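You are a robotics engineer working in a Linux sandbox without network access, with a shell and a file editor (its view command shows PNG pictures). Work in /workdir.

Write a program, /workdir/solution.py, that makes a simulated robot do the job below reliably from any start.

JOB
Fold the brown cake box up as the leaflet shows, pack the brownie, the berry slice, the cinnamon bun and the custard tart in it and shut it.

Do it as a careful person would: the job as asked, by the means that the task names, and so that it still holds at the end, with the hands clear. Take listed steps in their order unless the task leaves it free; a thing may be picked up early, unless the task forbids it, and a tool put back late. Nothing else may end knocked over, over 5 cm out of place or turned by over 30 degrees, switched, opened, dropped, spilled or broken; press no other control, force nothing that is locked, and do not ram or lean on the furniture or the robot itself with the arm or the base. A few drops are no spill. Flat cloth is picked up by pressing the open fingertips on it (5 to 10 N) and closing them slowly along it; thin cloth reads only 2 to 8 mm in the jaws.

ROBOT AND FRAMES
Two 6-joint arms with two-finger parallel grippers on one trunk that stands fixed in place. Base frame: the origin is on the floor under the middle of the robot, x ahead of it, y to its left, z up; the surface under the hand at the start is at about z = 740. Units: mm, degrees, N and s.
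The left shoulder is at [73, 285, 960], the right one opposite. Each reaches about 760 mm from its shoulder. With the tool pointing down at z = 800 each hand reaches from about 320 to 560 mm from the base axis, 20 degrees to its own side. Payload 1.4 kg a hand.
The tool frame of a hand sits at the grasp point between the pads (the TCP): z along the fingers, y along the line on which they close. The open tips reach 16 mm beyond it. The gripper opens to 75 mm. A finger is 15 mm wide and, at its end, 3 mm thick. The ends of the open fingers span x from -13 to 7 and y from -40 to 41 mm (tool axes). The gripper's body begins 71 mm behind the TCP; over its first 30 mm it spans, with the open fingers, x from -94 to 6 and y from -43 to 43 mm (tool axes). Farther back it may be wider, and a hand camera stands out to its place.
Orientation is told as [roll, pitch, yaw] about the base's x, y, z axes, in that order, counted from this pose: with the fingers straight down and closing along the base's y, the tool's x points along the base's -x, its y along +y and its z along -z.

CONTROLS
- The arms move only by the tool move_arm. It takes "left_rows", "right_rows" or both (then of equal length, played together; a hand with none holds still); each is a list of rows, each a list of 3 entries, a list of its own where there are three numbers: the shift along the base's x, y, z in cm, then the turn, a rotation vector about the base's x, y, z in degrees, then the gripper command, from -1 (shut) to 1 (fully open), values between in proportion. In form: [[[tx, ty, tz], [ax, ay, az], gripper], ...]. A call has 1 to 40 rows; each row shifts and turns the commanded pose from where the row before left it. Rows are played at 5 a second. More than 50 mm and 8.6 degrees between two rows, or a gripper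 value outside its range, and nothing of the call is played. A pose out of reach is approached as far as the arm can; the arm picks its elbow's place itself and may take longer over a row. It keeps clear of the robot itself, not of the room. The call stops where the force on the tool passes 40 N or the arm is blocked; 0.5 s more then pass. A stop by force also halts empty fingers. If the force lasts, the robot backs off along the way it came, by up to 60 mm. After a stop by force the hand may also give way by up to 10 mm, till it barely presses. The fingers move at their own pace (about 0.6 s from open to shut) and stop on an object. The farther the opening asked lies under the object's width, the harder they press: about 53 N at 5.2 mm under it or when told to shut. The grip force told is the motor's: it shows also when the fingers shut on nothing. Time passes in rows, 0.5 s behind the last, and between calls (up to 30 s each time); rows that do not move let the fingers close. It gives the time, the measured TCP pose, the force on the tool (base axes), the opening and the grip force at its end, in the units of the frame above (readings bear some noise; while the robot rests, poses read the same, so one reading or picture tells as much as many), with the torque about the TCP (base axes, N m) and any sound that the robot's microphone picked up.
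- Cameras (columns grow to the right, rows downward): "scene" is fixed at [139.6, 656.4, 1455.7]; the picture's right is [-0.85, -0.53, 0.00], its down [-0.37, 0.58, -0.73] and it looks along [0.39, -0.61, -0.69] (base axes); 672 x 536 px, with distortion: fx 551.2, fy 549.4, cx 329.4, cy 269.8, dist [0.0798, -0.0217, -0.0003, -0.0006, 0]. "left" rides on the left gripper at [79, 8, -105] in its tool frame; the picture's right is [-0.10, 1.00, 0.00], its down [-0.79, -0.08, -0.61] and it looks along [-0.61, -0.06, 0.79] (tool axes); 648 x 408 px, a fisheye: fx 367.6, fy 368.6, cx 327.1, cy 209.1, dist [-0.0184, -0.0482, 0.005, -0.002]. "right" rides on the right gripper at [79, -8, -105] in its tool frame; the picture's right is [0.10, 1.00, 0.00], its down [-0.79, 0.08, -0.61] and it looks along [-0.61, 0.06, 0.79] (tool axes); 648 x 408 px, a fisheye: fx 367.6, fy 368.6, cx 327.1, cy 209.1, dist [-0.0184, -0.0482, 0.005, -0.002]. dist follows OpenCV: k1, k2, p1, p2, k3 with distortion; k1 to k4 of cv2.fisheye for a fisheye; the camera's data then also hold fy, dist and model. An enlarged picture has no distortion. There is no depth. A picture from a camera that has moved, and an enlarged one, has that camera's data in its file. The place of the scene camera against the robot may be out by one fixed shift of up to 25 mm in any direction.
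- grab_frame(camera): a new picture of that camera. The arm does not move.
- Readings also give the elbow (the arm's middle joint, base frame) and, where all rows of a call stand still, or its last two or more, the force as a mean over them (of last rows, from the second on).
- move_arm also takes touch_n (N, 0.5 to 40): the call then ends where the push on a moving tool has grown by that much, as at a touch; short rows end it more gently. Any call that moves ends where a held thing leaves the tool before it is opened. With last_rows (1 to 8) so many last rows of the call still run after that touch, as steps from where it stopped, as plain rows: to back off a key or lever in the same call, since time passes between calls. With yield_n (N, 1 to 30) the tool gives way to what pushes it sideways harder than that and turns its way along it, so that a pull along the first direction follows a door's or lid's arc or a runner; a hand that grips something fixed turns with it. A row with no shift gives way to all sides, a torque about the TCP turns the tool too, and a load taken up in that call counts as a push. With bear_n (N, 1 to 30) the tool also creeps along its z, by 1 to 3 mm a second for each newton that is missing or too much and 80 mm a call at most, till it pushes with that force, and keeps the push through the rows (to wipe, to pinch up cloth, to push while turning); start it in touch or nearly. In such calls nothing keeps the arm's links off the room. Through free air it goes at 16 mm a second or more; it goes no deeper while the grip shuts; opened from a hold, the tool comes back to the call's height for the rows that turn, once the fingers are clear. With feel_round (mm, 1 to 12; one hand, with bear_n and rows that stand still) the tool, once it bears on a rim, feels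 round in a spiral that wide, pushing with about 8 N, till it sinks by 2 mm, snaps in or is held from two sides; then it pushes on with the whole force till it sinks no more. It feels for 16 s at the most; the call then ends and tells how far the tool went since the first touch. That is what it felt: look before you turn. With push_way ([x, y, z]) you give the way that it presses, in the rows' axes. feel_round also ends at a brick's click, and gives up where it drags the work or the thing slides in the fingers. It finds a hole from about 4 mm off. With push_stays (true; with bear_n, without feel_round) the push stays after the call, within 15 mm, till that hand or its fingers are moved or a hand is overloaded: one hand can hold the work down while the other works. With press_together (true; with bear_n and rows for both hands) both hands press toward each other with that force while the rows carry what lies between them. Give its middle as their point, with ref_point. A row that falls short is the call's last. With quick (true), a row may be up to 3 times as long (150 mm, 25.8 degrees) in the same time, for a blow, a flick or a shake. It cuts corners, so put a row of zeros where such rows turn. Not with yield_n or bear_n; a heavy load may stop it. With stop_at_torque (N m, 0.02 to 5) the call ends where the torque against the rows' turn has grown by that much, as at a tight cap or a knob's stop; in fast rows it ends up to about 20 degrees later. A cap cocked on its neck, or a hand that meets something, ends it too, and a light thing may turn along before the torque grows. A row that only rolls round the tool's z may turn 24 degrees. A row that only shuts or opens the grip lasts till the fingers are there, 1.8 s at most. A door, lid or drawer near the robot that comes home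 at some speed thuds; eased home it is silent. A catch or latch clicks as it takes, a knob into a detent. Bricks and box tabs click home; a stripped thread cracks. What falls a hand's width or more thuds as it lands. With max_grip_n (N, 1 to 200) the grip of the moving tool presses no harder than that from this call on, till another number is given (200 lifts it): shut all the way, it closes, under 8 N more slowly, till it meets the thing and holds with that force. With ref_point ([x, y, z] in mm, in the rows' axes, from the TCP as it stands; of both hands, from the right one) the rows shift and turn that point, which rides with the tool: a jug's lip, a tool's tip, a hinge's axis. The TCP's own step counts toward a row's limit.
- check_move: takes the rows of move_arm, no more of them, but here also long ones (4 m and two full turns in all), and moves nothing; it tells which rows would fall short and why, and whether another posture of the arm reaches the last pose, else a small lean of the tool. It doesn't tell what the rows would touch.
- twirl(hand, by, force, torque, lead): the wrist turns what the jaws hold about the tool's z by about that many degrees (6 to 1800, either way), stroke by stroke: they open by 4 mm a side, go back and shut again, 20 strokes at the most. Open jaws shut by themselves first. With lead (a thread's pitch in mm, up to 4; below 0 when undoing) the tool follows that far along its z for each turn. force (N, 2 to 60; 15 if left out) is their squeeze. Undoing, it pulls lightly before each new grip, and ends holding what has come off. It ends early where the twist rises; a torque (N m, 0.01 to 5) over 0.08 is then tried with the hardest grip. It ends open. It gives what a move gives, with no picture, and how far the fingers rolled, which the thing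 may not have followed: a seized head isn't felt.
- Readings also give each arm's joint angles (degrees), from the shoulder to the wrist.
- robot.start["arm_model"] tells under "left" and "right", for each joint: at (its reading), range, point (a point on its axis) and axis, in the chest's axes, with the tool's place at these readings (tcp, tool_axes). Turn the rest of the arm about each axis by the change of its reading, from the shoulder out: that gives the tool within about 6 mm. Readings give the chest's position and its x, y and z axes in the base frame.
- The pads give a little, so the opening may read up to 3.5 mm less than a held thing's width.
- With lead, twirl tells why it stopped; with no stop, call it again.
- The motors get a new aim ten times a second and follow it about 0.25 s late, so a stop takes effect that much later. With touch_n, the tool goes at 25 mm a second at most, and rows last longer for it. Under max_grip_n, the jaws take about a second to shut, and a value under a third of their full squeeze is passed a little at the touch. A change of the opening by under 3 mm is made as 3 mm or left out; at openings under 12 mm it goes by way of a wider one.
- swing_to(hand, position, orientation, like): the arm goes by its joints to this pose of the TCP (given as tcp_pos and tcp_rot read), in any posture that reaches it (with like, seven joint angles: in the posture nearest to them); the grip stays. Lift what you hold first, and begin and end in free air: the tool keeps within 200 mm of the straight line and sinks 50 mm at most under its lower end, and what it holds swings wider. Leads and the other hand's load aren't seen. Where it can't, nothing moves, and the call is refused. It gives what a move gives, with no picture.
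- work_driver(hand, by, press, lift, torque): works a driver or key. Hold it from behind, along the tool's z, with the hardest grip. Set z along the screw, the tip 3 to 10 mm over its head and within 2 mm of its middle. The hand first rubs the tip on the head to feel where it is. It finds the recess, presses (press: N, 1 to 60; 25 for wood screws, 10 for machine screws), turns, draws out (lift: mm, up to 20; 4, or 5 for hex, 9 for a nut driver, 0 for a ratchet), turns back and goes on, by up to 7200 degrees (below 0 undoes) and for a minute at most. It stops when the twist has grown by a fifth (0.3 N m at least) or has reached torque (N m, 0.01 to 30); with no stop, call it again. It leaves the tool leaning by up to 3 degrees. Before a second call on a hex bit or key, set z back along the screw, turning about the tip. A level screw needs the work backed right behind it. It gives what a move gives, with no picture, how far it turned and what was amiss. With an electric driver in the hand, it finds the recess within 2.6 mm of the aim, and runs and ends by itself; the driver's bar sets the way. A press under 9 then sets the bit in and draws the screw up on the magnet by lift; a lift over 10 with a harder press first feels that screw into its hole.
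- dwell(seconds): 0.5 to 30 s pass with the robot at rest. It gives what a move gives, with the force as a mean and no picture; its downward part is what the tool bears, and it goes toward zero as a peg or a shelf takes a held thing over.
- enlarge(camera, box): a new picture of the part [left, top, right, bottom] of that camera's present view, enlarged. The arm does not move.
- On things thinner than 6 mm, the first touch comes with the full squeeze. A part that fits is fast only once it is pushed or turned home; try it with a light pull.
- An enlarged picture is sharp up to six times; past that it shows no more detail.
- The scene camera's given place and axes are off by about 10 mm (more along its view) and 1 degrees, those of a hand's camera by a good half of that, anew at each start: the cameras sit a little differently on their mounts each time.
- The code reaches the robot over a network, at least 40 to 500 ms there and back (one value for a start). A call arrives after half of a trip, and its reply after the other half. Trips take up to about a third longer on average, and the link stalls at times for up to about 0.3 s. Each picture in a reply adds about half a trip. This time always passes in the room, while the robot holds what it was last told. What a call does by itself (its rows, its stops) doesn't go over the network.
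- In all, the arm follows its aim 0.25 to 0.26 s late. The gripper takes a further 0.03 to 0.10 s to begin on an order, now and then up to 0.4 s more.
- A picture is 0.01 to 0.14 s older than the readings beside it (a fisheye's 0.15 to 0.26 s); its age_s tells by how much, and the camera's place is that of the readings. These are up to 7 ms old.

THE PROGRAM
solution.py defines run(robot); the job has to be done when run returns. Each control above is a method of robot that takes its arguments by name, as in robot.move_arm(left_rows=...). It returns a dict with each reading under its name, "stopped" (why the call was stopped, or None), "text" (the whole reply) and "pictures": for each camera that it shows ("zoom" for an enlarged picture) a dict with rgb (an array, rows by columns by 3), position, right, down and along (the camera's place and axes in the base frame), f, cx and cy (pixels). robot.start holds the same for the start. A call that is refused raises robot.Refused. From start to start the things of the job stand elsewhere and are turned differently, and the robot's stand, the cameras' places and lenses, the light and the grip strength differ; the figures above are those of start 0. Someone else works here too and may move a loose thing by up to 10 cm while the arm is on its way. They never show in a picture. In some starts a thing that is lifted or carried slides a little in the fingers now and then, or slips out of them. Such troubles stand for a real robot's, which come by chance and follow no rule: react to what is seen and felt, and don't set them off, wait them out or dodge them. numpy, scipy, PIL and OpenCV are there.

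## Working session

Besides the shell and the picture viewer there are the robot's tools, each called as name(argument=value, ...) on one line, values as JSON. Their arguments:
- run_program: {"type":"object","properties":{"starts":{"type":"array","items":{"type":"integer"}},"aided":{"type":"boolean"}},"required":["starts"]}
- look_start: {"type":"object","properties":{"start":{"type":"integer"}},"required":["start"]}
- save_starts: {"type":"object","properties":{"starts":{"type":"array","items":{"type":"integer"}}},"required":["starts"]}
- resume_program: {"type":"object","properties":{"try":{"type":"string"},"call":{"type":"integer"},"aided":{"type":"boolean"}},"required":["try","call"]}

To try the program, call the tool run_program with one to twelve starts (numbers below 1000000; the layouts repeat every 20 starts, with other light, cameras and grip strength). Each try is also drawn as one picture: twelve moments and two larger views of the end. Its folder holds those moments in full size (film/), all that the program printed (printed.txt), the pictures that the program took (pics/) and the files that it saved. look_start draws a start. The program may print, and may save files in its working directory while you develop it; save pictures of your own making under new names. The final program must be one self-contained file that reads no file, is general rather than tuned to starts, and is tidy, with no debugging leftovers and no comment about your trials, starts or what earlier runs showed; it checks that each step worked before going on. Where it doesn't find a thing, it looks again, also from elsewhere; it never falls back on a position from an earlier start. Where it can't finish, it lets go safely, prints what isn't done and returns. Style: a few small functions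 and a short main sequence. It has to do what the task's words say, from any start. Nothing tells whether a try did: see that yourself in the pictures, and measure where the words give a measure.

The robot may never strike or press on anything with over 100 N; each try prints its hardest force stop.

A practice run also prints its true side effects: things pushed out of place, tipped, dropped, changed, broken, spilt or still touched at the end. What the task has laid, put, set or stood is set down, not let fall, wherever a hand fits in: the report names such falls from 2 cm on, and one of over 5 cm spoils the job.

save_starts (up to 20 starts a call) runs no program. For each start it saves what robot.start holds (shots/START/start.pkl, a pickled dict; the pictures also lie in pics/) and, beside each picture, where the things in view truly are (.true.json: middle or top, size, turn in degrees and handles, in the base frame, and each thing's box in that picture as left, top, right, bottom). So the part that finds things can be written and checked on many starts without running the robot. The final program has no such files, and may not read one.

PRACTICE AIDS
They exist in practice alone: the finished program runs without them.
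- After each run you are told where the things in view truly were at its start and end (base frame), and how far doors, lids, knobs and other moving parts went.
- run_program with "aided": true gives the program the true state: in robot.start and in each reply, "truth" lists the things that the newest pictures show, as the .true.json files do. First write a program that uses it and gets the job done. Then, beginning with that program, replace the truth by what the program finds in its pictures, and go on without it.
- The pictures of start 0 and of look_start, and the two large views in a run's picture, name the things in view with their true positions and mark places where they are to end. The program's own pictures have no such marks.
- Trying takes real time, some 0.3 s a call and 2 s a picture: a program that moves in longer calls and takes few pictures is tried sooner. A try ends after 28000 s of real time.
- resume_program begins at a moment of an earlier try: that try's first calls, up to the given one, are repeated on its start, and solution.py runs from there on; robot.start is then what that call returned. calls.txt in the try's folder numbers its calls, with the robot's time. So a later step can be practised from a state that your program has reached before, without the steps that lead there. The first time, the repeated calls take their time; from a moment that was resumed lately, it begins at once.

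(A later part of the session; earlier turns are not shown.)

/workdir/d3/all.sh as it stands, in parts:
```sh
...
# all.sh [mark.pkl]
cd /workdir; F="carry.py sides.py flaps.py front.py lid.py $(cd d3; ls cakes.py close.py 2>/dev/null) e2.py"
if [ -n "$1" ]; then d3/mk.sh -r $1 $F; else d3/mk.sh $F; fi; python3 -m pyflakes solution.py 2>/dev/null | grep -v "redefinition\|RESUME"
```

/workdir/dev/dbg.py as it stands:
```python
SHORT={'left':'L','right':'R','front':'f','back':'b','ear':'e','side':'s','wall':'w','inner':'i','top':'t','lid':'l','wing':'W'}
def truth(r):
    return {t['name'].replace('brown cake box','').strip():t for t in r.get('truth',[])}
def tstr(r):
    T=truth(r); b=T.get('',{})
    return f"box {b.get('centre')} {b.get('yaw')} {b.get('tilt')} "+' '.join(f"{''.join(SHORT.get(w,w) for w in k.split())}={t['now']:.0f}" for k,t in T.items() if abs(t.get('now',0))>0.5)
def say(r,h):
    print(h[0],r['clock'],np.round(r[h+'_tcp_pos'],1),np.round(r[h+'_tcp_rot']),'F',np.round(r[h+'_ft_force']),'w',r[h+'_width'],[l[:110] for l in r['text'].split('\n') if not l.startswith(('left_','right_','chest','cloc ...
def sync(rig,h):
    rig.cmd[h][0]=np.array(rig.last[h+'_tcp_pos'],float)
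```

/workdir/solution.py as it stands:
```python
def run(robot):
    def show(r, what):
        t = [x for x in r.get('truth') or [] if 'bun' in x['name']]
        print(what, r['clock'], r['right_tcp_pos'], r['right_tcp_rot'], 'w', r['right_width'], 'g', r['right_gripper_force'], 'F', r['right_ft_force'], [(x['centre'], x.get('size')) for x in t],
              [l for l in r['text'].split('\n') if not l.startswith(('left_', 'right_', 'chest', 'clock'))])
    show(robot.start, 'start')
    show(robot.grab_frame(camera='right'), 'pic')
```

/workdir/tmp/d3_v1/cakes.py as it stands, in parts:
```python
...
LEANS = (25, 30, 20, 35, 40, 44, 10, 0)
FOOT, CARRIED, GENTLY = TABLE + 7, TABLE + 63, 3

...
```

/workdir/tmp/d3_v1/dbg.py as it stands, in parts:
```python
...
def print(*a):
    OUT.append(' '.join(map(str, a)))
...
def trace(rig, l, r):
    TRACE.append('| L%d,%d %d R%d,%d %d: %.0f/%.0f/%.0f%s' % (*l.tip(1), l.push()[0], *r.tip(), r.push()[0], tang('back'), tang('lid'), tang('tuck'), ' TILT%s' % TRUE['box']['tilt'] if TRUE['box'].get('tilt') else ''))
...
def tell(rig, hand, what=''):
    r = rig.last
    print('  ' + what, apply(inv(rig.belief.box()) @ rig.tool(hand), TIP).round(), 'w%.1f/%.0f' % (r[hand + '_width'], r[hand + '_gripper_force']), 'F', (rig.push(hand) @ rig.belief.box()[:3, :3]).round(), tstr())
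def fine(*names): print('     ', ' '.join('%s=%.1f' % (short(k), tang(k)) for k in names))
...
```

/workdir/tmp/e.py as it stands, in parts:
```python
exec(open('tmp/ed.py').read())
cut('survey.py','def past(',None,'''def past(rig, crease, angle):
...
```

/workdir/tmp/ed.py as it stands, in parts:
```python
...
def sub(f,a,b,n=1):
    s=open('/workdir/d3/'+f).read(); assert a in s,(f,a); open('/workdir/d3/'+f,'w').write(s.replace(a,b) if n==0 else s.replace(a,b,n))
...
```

resume_program(try="098_start329", call=559, aided=true)

```text
start 329: the program crashed; ended at 1145 s after 1 calls; force stops 0; side effects: cinnamon bun broken; cinnamon bun is still touched; picture: runs/099_start329/film.png
truly, at the start (base frame, mm): brown cake box middle [364.0, 199.0, 741.0], turned 18.0 degrees; brownie middle [397.0, -235.0, 759.0], turned -59.0 degrees; brown cake box inside top [363.0, 201.0, 743.0], turned 18.0 degrees; berry slice middle [439.0, -313.0, 759.0], turned -65.0 degrees; cinnamon bun middle [314.0, -279.0, 761.0], turned -42.0 degrees; custard tart middle [356.0, -356.0, 759.0], turned -62.0 degrees; brown cake box left front ear middle [294.0, 53.0, 741.0], turned to -0.0 degrees (shut 90.0, open 0.0); serving slate middle [377.0, -296.0, 744.0], turned -62.0 degrees; brown cake box left side middle [257.0, 164.0, 741.0], turned to 0.0 degrees (shut 90.0, open 0.0); brown cake box front wall middle [400.0, 88.0, 741.0], turned to -0.0 degrees (shut 90.0, open 0.0); brown cake box wall top middle [409.0, 61.0, 741.0], turned to -0.0 degrees (shut 90.0, open 0.0); brown cake box inner wall middle [418.0, 34.0, 741.0], turned to 0.0 degrees (shut 90.0, open 0.0); brown cake box left back ear middle [221.0, 275.0, 741.0], turned to 0.0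 degrees (shut 90.0, open 0.0); brown cake box right front ear middle [507.0, 123.0, 741.0], turned to -0.0 degrees (shut 90.0, open 0.0); brown cake box back wall middle [327.0, 311.0, 741.0], turned to -0.0 degrees (shut 90.0, open 0.0); brown cake box right side middle [470.0, 234.0, 741.0], turned to 0.0 degrees (shut 90.0, open 0.0)
truly, at the end (base frame, mm): brown cake box middle [368.0, 77.0, 741.0], turned -27.0 degrees; brownie middle [322.0, 62.0, 754.0], turned -28.0 degrees; brown cake box inside top [369.0, 79.0, 743.0], turned -27.0 degrees; berry slice middle [415.0, 90.0, 754.0], turned 63.0 degrees; cinnamon bun middle [313.0, -279.0, 761.0], turned -43.0 degrees; custard tart middle [351.0, 121.0, 754.0], turned -73.0 degrees; serving slate middle [377.0, -296.0, 744.0], turned -62.0 degrees; brown cake box right front ear middle [379.0, -28.0, 767.0], turned to 89.6 degrees (shut 90.0, open 0.0); brown cake box front wall middle [326.0, -5.0, 767.0], turned to 89.5 degrees (shut 90.0, open 0.0); brown cake box wall top middle [328.0, -2.0, 793.0], turned to 84.9 degrees (shut 90.0, open 0.0); brown cake box inner wall middle [330.0, 2.0, 768.0], turned to 94.3 degrees (shut 90.0, open 0.0); brown cake box left front ear middle [277.0, 24.0, 767.0], turned to 89.6 degrees (shut 90.0, open 0.0); brown cake box left lid wing middle [374.0, 266.0, 841.0], turned to 96.5 degrees (shut 90.0, open 0.0); brown cake box right side middle [446.0, 38.0, 767.0], turned to 89.1 degrees (shut 90.0, open 0.0); brown cake box lid flap middle [468.0, 275.0, 920.0], turned to 59.5 degrees (shut 90.0, open 0.0); brown cake box left side middle [291.0, 116.0, 767.0], turned to 90.2 degrees (shut 90.0, open 0.0)
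truly, parts that move: brown cake box left front ear turns from 90 (shut) to 0 (open) degrees: -0 at the start, -0 to 163.5 on the way, 89.6 at the end; brown cake box left side turns from 90 (shut) to 0 (open) degrees: 0 at the start, 0 to 132.7 on the way, 90.2 at the end; brown cake box front wall turns from 90 (shut) to 0 (open) degrees: -0 at the start, -0 to 90.7 on the way, 89.5 at the end; brown cake box wall top turns from 90 (shut) to 0 (open) degrees: -0 at the start, -0 to 98.1 on the way, 84.9 at the end; brown cake box inner wall turns from 90 (shut) to 0 (open) degrees: 0 at the start, 0 to 106.5 on the way, 94.3 at the end; brown cake box left back ear turns from 90 (shut) to 0 (open) degrees: 0 at the start, 0 to 165.9 on the way, 89.3 at the end; brown cake box right front ear turns from 90 (shut) to 0 (open) degrees: -0 at the start, -24 to 160.8 on the way, 89.6 at the end; brown cake box back wall turns from 90 (shut) to 0 (open) degrees: -0 at the start, -1 to 79.3 on the way, 14.1 at the end
start 1145.0 [308.1, -279.5, 770.2] [-6.1, -22.7, -72.4] w 36.4 g 5.6 F [-0.4, 0.2, 0.1] [([313.0, -279.0, 761.0], [54.0, 54.0, 27.0])] ["right joints allow a turn about the tool's z of: [30.0, -220.0]"]
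Traceback (most recent call last):
  File "solution.py", line 7, in run
    show(robot.grab_frame(camera='right'), 'pic')
    ~~~~^^^^^^^^^^^^^^^^^^^^^^^^^^^^^^^^^^^^^^^^^
  File "solution.py", line 4, in show
    print(what, r['clock'], r['right_tcp_pos'], r['right_tcp_rot'], 'w', r['right_width'], 'g', r['right_gripper_force'], 'F', r['right_ft_force'], [(x['centre'], x.get('size')) for x in t],
                ~^^^^^^^^^
KeyError: 'clock'
```

```bash
cd /workdir && cp tmp/final_v3.py solution.py; for r in runs/09[0-3]_*; do echo -n "${r:5} "; grep -a "^  grip\|^  put\| off " $r/trace.txt | sed -E 's/^  (...)[a-z ]* off .*/| \1/; s/^  (grip|put).* w([0-9.]*\/[0-9-]*) .*/\2/' | tr '\n' ' ' | cut -c1-170; echo; done
```

```text
090_start100 
090_start110 | cus 44.7/4 44.7/4 | ber 49.9/3 49.9/4 | bro 44.2/4 44.2/4 | cin | cin 47.6/2 42.9/7 

090_start111 | cin | cus 46.7/2 47.1/4 | cin 47.5/2 43.3/5 | bro 44.8/3 44.8/3 | ber 39.1/3 39.1/3 

090_start115 | cus 46.8/3 | cus 46.9/3 46.9/3 | ber 51.0/4 51.0/3 | cin 46.8/3 46.7/3 | bro 46.3/3 46.4/2 

090_start116 | cus 46.2/3 46.4/2 | ber 50.8/3 50.8/2 | bro 46.4/2 46.4/2 | cin 47.5/2 43.8/5 

090_start66 | cus 47.0/2 42.8/5 | ber 50.7/3 50.8/2 | bro | cin 46.8/3 46.5/2 | bro 44.0/3 44.0/4 

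090_start75 | cus 45.8/4 45.8/4 | ber 52.3/3 52.3/3 | cin 47.8/3 47.8/2 | bro 46.3/2 46.3/3 

090_start76 | cin 46.5/2 46.2/2 | cus 47.6/2 43.2/5 | ber 50.8/2 45.8/7 | bro 46.2/2 41.4/6 

090_start78 | cus 47.3/3 47.3/3 | ber 50.8/3 50.8/3 | cin 46.4/3 46.4/3 | bro | bro 44.9/3 44.9/3 

090_start91 | cin 46.8/3 46.8/3 | cus 46.8/3 46.8/3 | bro 46.3/2 46.6/3 

091_start120 | cin 46.7/2 46.4/2 | cus 46.4/3 35.7/6 | bro 46.4/2 44.5/3 | ber 38.4/4 38.4/5 

091_start121 | cin 47.5/2 47.5/3 | bro 44.9/4 45.1/4 | ber 40.6/2 40.7/3 | cus 45.6/3 45.6/3 

091_start122 | cus 45.8/3 45.8/3 | ber 52.4/2 52.4/2 | bro | bro 45.1/2 45.1/3 | cin 47.5/2 47.5/2 

091_start123 | ber 52.0/3 48.6/5 | bro 43.6/5 43.6/4 | cin 47.5/2 47.5/2 | cus 46.4/3 46.4/3 

091_start124 | cin 46.7/3 46.7/3 | bro 47.4/3 41.0/8 | ber | ber 39.0/4 39.2/4 | cus 47.7/2 47.7/3 

091_start125 | cus 47.0/2 47.0/2 | cin 42.6/6 42.8/6 | bro 46.2/2 46.2/2 | ber 39.1/3 39.1/3 

091_start128 | cus 46.5/3 46.5/2 | cin | bro 44.8/4 44.8/3 | ber 41.3/2 41.3/2 | cin 47.6/2 38.5/7 

091_start129 | cin 46.8/3 46.8/4 | bro 46.4/2 46.4/1 | ber 39.2/4 39.2/4 | cus 47.5/3 47.5/3 

091_start131 | cin 47.5/3 47.5/2 | cus 47.7/2 48.1/4 | bro 45.4/3 45.4/4 | ber 39.4/4 39.4/5 

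091_start134 | cin 47.4/3 47.7/4 | bro | bro 45.1/3 45.1/4 | cus | ber 51.2/3 51.2/3 | cus | cus | cus | cus | cus | cus | cus | cus | cus 

091_start137 
091_start139 | cin 46.3/2 46.3/3 | cus 47.5/2 47.5/3 | ber 39.1/4 39.1/3 | bro 45.9/2 45.9/2 

092_start120 | cin 46.7/2 37.2/9 | cus 43.3/4 | cus 44.1/3 44.1/4 | ber 49.0/3 49.0/4 | bro 44.5/3 44.5/3 

092_start122 | cus 46.9/2 46.9/3 | ber 52.4/2 52.4/2 | bro 46.4/2 46.4/2 | cin 46.6/3 46.6/2 

092_start128 | cin 46.5/2 46.2/2 | bro 45.1/4 45.1/4 | cus 47.6/2 47.6/2 | ber 40.2/3 40.2/3 

092_start134 | cin 44.8/5 44.8/6 | bro 46.4/3 46.4/3 | ber | ber 50.6/4 50.6/4 | cus 46.7/3 46.7/4 

092_start137 | cus 44.8/5 45.0/5 | ber 49.7/4 49.7/3 | bro 47.3/1 46.6/3 | cin 46.6/3 46.6/3 

092_start139 | cin 46.3/3 46.3/3 | cus 47.5/2 47.5/2 | ber 41.2/2 41.2/3 | bro | bro 44.9/4 44.9/3 

092_start146 | cus 46.4/2 46.4/3 | ber 49.8/3 49.8/4 | bro 46.3/2 46.2/2 | cin 47.5/3 47.5/2 

092_start147 | cus 45.1/4 45.1/4 | ber 52.4/2 52.4/1 | bro 45.2/4 45.2/4 | cin 47.6/3 47.6/2 

092_start152 | cin 46.8/3 46.8/3 | bro 46.6/3 46.6/2 | ber 39.1/3 39.1/4 | cus 47.8/2 47.8/2 

092_start153 | cus 46.9/2 46.9/2 | ber 49.8/3 49.8/3 | cin 46.5/2 46.5/2 | bro 44.9/3 45.2/3 

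093_start120 | cin 46.7/3 46.4/2 | cus 45.6/3 45.6/0 | cus 44.1/3 44.1/4 | ber 49.0/4 49.4/4 | bro 41.8/5 41.8/6 
```

```bash
cd /workdir && cat > solution.py <<'E'
def run(robot):
    def go(widths, **k):
        r = robot.move_arm(right_rows=[[[0, 0, 0], [0, 0, 0], w / 37.5 - 1] for w in widths], **k)
        return '%.1f/%.1f' % (r['right_width'], r['right_gripper_force']), r['clock']
    print('steps', [(w, *go([w] * 3, max_grip_n=3)) for w in (60, 56.5, 53, 49.5, 46)])
    for last in (46, 45, 44):
        out = []
        for _ in range(10):
            t = go([66] * 3, max_grip_n=200)[1]
            s, t2 = go([last + d for d in (14, 10.5, 7, 3.5, 0, 0, 0, 0)], max_grip_n=3)
            out.append(s)
        print(last, '%.1fs' % (t2 - t), *out)
    print('free', *[go([w] * 3, max_grip_n=3)[0] for w in (75, 70, 65, 60, 75, 70, 65, 60, 75, 70, 65, 60, 75)])
E
```

```text
(no output)
```

resume_program(try="098_start329", call=558)

```text
start 329: the program ran to its end; ended at 1289 s after 78 calls; force stops 0; side effects: cinnamon bun broken; picture: runs/100_start329/film.png
truly, at the start (base frame, mm): brown cake box middle [364.0, 199.0, 741.0], turned 18.0 degrees; brownie middle [397.0, -235.0, 759.0], turned -59.0 degrees; brown cake box inside top [363.0, 201.0, 743.0], turned 18.0 degrees; berry slice middle [439.0, -313.0, 759.0], turned -65.0 degrees; cinnamon bun middle [314.0, -279.0, 761.0], turned -42.0 degrees; custard tart middle [356.0, -356.0, 759.0], turned -62.0 degrees; brown cake box left front ear middle [294.0, 53.0, 741.0], turned to -0.0 degrees (shut 90.0, open 0.0); serving slate middle [377.0, -296.0, 744.0], turned -62.0 degrees; brown cake box left side middle [257.0, 164.0, 741.0], turned to 0.0 degrees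 (shut 90.0, open 0.0); brown cake box front wall middle [400.0, 88.0, 741.0], turned to -0.0 degrees (shut 90.0, open 0.0); brown cake box wall top middle [409.0, 61.0, 741.0], turned to -0.0 degrees (shut 90.0, open 0.0); brown cake box inner wall middle [418.0, 34.0, 741.0], turned to 0.0 degrees (shut 90.0, open 0.0); brown cake box left back ear middle [221.0, 275.0, 741.0], turned to 0.0 degrees (shut 90.0, open 0.0); brown cake box right front ear middle [507.0, 123.0, 741.0], turned to -0.0 degrees (shut 90.0, open 0.0); brown cake box back wall middle [327.0, 311.0, 741.0], turned to -0.0 degrees (shut 90.0, open 0.0); brown cake box right side middle [470.0, 234.0, 741.0], turned to 0.0 degrees (shut 90.0, open 0.0)
truly, at the end (base frame, mm): brown cake box middle [368.0, 77.0, 741.0], turned -27.0 degrees; brownie middle [322.0, 62.0, 754.0], turned -28.0 degrees; brown cake box inside top [369.0, 79.0, 743.0], turned -27.0 degrees; berry slice middle [415.0, 90.0, 754.0], turned 63.0 degrees; cinnamon bun middle [314.0, -279.0, 761.0], turned -43.0 degrees; custard tart middle [351.0, 121.0, 754.0], turned -73.0 degrees; serving slate middle [377.0, -296.0, 744.0], turned -62.0 degrees; brown cake box right front ear middle [379.0, -28.0, 767.0], turned to 89.6 degrees (shut 90.0, open 0.0); brown cake box front wall middle [326.0, -5.0, 767.0], turned to 89.5 degrees (shut 90.0, open 0.0); brown cake box wall top middle [328.0, -2.0, 793.0], turned to 84.9 degrees (shut 90.0, open 0.0); brown cake box inner wall middle [330.0, 2.0, 768.0], turned to 94.3 degrees (shut 90.0, open 0.0); brown cake box left front ear middle [277.0, 24.0, 767.0], turned to 89.6 degrees (shut 90.0, open 0.0); brown cake box left lid wing middle [374.0, 266.0, 841.0], turned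 to 96.5 degrees (shut 90.0, open 0.0); brown cake box right side middle [446.0, 38.0, 767.0], turned to 89.1 degrees (shut 90.0, open 0.0); brown cake box lid flap middle [468.0, 275.0, 920.0], turned to 59.5 degrees (shut 90.0, open 0.0); brown cake box left side middle [291.0, 116.0, 767.0], turned to 90.2 degrees (shut 90.0, open 0.0)
truly, parts that move: brown cake box left front ear turns from 90 (shut) to 0 (open) degrees: -0 at the start, -0 to 163.5 on the way, 89.6 at the end; brown cake box left side turns from 90 (shut) to 0 (open) degrees: 0 at the start, 0 to 132.7 on the way, 90.2 at the end; brown cake box front wall turns from 90 (shut) to 0 (open) degrees: -0 at the start, -0 to 90.7 on the way, 89.5 at the end; brown cake box wall top turns from 90 (shut) to 0 (open) degrees: -0 at the start, -0 to 98.1 on the way, 84.9 at the end; brown cake box inner wall turns from 90 (shut) to 0 (open) degrees: 0 at the start, 0 to 106.5 on the way, 94.3 at the end; brown cake box left back ear turns from 90 (shut) to 0 (open) degrees: 0 at the start, 0 to 165.9 on the way, 89.3 at the end; brown cake box right front ear turns from 90 (shut) to 0 (open) degrees: -0 at the start, -24 to 160.8 on the way, 89.6 at the end; brown cake box back wall turns from 90 (shut) to 0 (open) degrees: -0 at the start, -1 to 79.3 on the way, 14.1 at the end
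steps [(60, '60.0/0.1', 1140.8), (56.5, '56.0/0.0', 1142.1), (53, '52.0/0.6', 1143.4), (49.5, '47.6/1.3', 1145.0), (46, '46.4/2.1', 1146.6)]
46 2.4s 46.6/2.3 46.4/2.4 44.4/3.4 46.0/2.6 44.4/3.5 44.4/3.4 46.4/2.6 44.4/3.0 45.4/1.2 44.2/2.3
45 2.3s 44.8/1.4 44.2/1.8 44.6/1.6 44.2/1.8 42.6/2.7 44.0/1.4 44.4/1.4 44.0/1.7 43.6/1.5 44.2/1.4
44 2.7s 41.2/3.8 40.0/6.6 41.2/2.5 43.8/1.5 42.2/1.6 43.6/4.0 42.0/5.9 41.2/2.3 42.2/1.8 41.8/6.6
free 75.0/0.0 69.0/0.1 63.2/0.0 58.4/0.1 75.0/0.0 69.0/0.1 66.0/0.1 60.0/0.1 75.0/0.1 69.0/0.0 63.2/0.0 58.4/0.0 74.4/0.1
```

```bash
cd /workdir && cat > solution.py <<'E'
def run(robot):
    def go(widths, **k):
        r = robot.move_arm(right_rows=[[[0, 0, 0], [0, 0, 0], w / 37.5 - 1] for w in widths], **k)
        return '%.1f/%.1f' % (r['right_width'], r['right_gripper_force']), r['clock']
    for cap in (1, 1.5, 2, 3):
        out = []
        for _ in range(24):
            s, t2 = go([0] * 15, max_grip_n=cap)
            t = go([75] * 3, max_grip_n=200)[1]
            out.append((s, t))
        print(cap, '%.1fs' % (out[-1][1] - out[-2][1]), *[s for s, _ in out])
        if cap == 1: print('rows', [go([0], max_grip_n=1) for _ in range(5)], go([75] * 3, max_grip_n=200))
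E
```

```text
(no output)
```

resume_program(try="098_start329", call=558)

```text
start 329: the program ran to its end; ended at 1795 s after 198 calls; force stops 0; side effects: none; picture: runs/101_start329/film.png
truly, at the start (base frame, mm): brown cake box middle [364.0, 199.0, 741.0], turned 18.0 degrees; brownie middle [397.0, -235.0, 759.0], turned -59.0 degrees; brown cake box inside top [363.0, 201.0, 743.0], turned 18.0 degrees; berry slice middle [439.0, -313.0, 759.0], turned -65.0 degrees; cinnamon bun middle [314.0, -279.0, 761.0], turned -42.0 degrees; custard tart middle [356.0, -356.0, 759.0], turned -62.0 degrees; brown cake box left front ear middle [294.0, 53.0, 741.0], turned to -0.0 degrees (shut 90.0, open 0.0); serving slate middle [377.0, -296.0, 744.0], turned -62.0 degrees; brown cake box left side middle [257.0, 164.0, 741.0], turned to 0.0 degrees (shut 90.0, open 0.0); brown cake box front wall middle [400.0, 88.0, 741.0], turned to -0.0 degrees (shut 90.0, open 0.0); brown cake box wall top middle [409.0, 61.0, 741.0], turned to -0.0 degrees (shut 90.0, open 0.0); brown cake box inner wall middle [418.0, 34.0, 741.0], turned to 0.0 degrees (shut 90.0, open 0.0); brown cake box left back ear middle [221.0, 275.0, 741.0], turned to 0.0 degrees (shut 90.0, open 0.0); brown cake box right front ear middle [507.0, 123.0, 741.0], turned to -0.0 degrees (shut 90.0, open 0.0); brown cake box back wall middle [327.0, 311.0, 741.0], turned to -0.0 degrees (shut 90.0, open 0.0); brown cake box right side middle [470.0, 234.0, 741.0], turned to 0.0 degrees (shut 90.0, open 0.0)
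truly, at the end (base frame, mm): brown cake box middle [368.0, 77.0, 741.0], turned -27.0 degrees; brownie middle [322.0, 62.0, 754.0], turned -28.0 degrees; brown cake box inside top [369.0, 79.0, 743.0], turned -27.0 degrees; berry slice middle [415.0, 90.0, 754.0], turned 63.0 degrees; cinnamon bun middle [313.0, -279.0, 761.0], turned -43.0 degrees; custard tart middle [351.0, 121.0, 754.0], turned -73.0 degrees; serving slate middle [377.0, -296.0, 744.0], turned -62.0 degrees; brown cake box front wall middle [326.0, -5.0, 767.0], turned to 89.5 degrees (shut 90.0, open 0.0); brown cake box wall top middle [328.0, -2.0, 793.0], turned to 84.9 degrees (shut 90.0, open 0.0); brown cake box inner wall middle [330.0, 2.0, 768.0], turned to 94.3 degrees (shut 90.0, open 0.0); brown cake box left lid wing middle [374.0, 266.0, 841.0], turned to 96.5 degrees (shut 90.0, open 0.0); brown cake box right side middle [446.0, 38.0, 767.0], turned to 89.1 degrees (shut 90.0, open 0.0); brown cake box lid flap middle [468.0, 275.0, 920.0], turned to 59.5 degrees (shut 90.0, open 0.0); brown cake box left side middle [291.0, 116.0, 767.0], turned to 90.2 degrees (shut 90.0, open 0.0); brown cake box lid middle [452.0, 243.0, 828.0], turned to 44.4 degrees (shut 90.0, open 0.0); brown cake box right back ear middle [460.0, 130.0, 767.0], turned to 88.7 degrees (shut 90.0, open 0.0)
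truly, parts that move: brown cake box left front ear turns from 90 (shut) to 0 (open) degrees: -0 at the start, -0 to -0 on the way, -0 at the end; brown cake box left side turns from 90 (shut) to 0 (open) degrees: 0 at the start, 0 to 90.2 on the way, 90.2 at the end; brown cake box front wall turns from 90 (shut) to 0 (open) degrees: -0 at the start, -0 to 89.5 on the way, 89.5 at the end; brown cake box wall top turns from 90 (shut) to 0 (open) degrees: -0 at the start, -0 to 84.9 on the way, 84.9 at the end; brown cake box inner wall turns from 90 (shut) to 0 (open) degrees: 0 at the start, 0 to 94.3 on the way, 94.3 at the end; brown cake box left back ear turns from 90 (shut) to 0 (open) degrees: 0 at the start, 0 to 0 on the way, 0 at the end; brown cake box right front ear turns from 90 (shut) to 0 (open) degrees: -0 at the start, -0 to -0 on the way, -0 at the end; brown cake box back wall turns from 90 (shut) to 0 (open) degrees: -0 at the start, -0 to -0 on the way, -0 at the end
1 6.5s 46.2/2.0 46.6/2.4 46.0/2.7 46.4/2.1 46.2/2.1 46.2/2.5 46.2/2.7 47.4/2.4 47.6/1.7 47.6/1.9 51.2/0.4 45.8/2.3 47.2/2.3 46.6/2.6 47.6/1.2 47.6/1.8 50.0/0.7 50.2/0.6 47.2/1.7 49.6/0.7 48.6/1.5 49.8/0.7 46.0/2.5 51.2/1.0
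rows [('51.2/0.5', 1302.4), ('47.2/5.1', 1303.8), ('46.8/1.7', 1304.6), ('46.8/2.4', 1305.5), ('46.8/2.1', 1306.4)] ('74.8/0.1', 1307.9)
1.5 6.5s 45.8/2.3 45.6/2.8 46.6/2.4 46.0/2.4 47.2/2.2 47.6/1.3 45.2/3.0 47.6/2.0 47.6/2.1 46.2/2.8 47.6/1.7 47.4/1.6 47.6/1.2 45.8/2.2 46.0/2.3 47.6/1.5 45.8/2.8 45.6/2.8 45.4/2.9 46.4/2.4 47.6/1.5 47.6/2.0 47.6/1.4 46.0/2.5
2 6.8s 47.6/1.7 47.6/1.8 47.6/2.0 47.6/1.7 47.6/1.6 47.6/1.7 45.2/3.4 47.6/1.9 47.0/2.1 47.6/1.7 47.6/2.5 47.6/1.9 47.6/1.7 47.2/2.6 47.6/2.3 45.6/3.2 47.6/2.4 47.6/2.1 47.2/2.6 47.6/1.8 47.6/1.9 47.6/1.5 47.2/2.2 47.6/1.4
3 6.9s 43.6/4.8 43.0/5.4 43.2/4.8 43.4/4.5 43.2/4.9 40.8/5.3 44.4/2.3 44.6/2.3 44.2/2.6 44.8/2.5 44.4/2.7 44.8/1.4 44.4/2.3 44.6/2.4 44.2/2.2 44.8/2.1 44.2/2.1 44.6/2.1 42.8/3.7 44.2/2.2 44.8/2.5 44.4/2.4 44.6/2.3 44.2/2.6
```

```bash
cd /workdir && python3 - <<'E'
exec(open('tmp/ed.py').read())
sub('cakes.py','FOOT, CARRIED, GENTLY = TABLE + 7, TABLE + 63, 3','FOOT, CARRIED, GENTLY = TABLE + 7, TABLE + 63, 2')
sub('dbg.py',"'w%.1f/%.0f' % (r[hand + '_width'], r[hand + '_gripper_force']), 'F', (rig.push","'w%.1f/%.1f' % (r[hand + '_width'], r[hand + '_gripper_force']), 'F', (rig.push")
E
cat > d3/grips.sh <<'E'
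#!/bin/bash
for r in /workdir/runs/$1; do echo -n "${r:14} "; grep -a "^  grip\|^  put\| off " $r/trace.txt | sed -E 's/^  (...)[a-z ]* off .*/| \1/; s/^  (grip|put).* w([0-9.]*\/[0-9.-]*) .*/\2/' | tr '\n' ' ' | cut -c1-200; done
E
chmod +x d3/grips.sh; d3/all.sh
```

```text
(no output)
```

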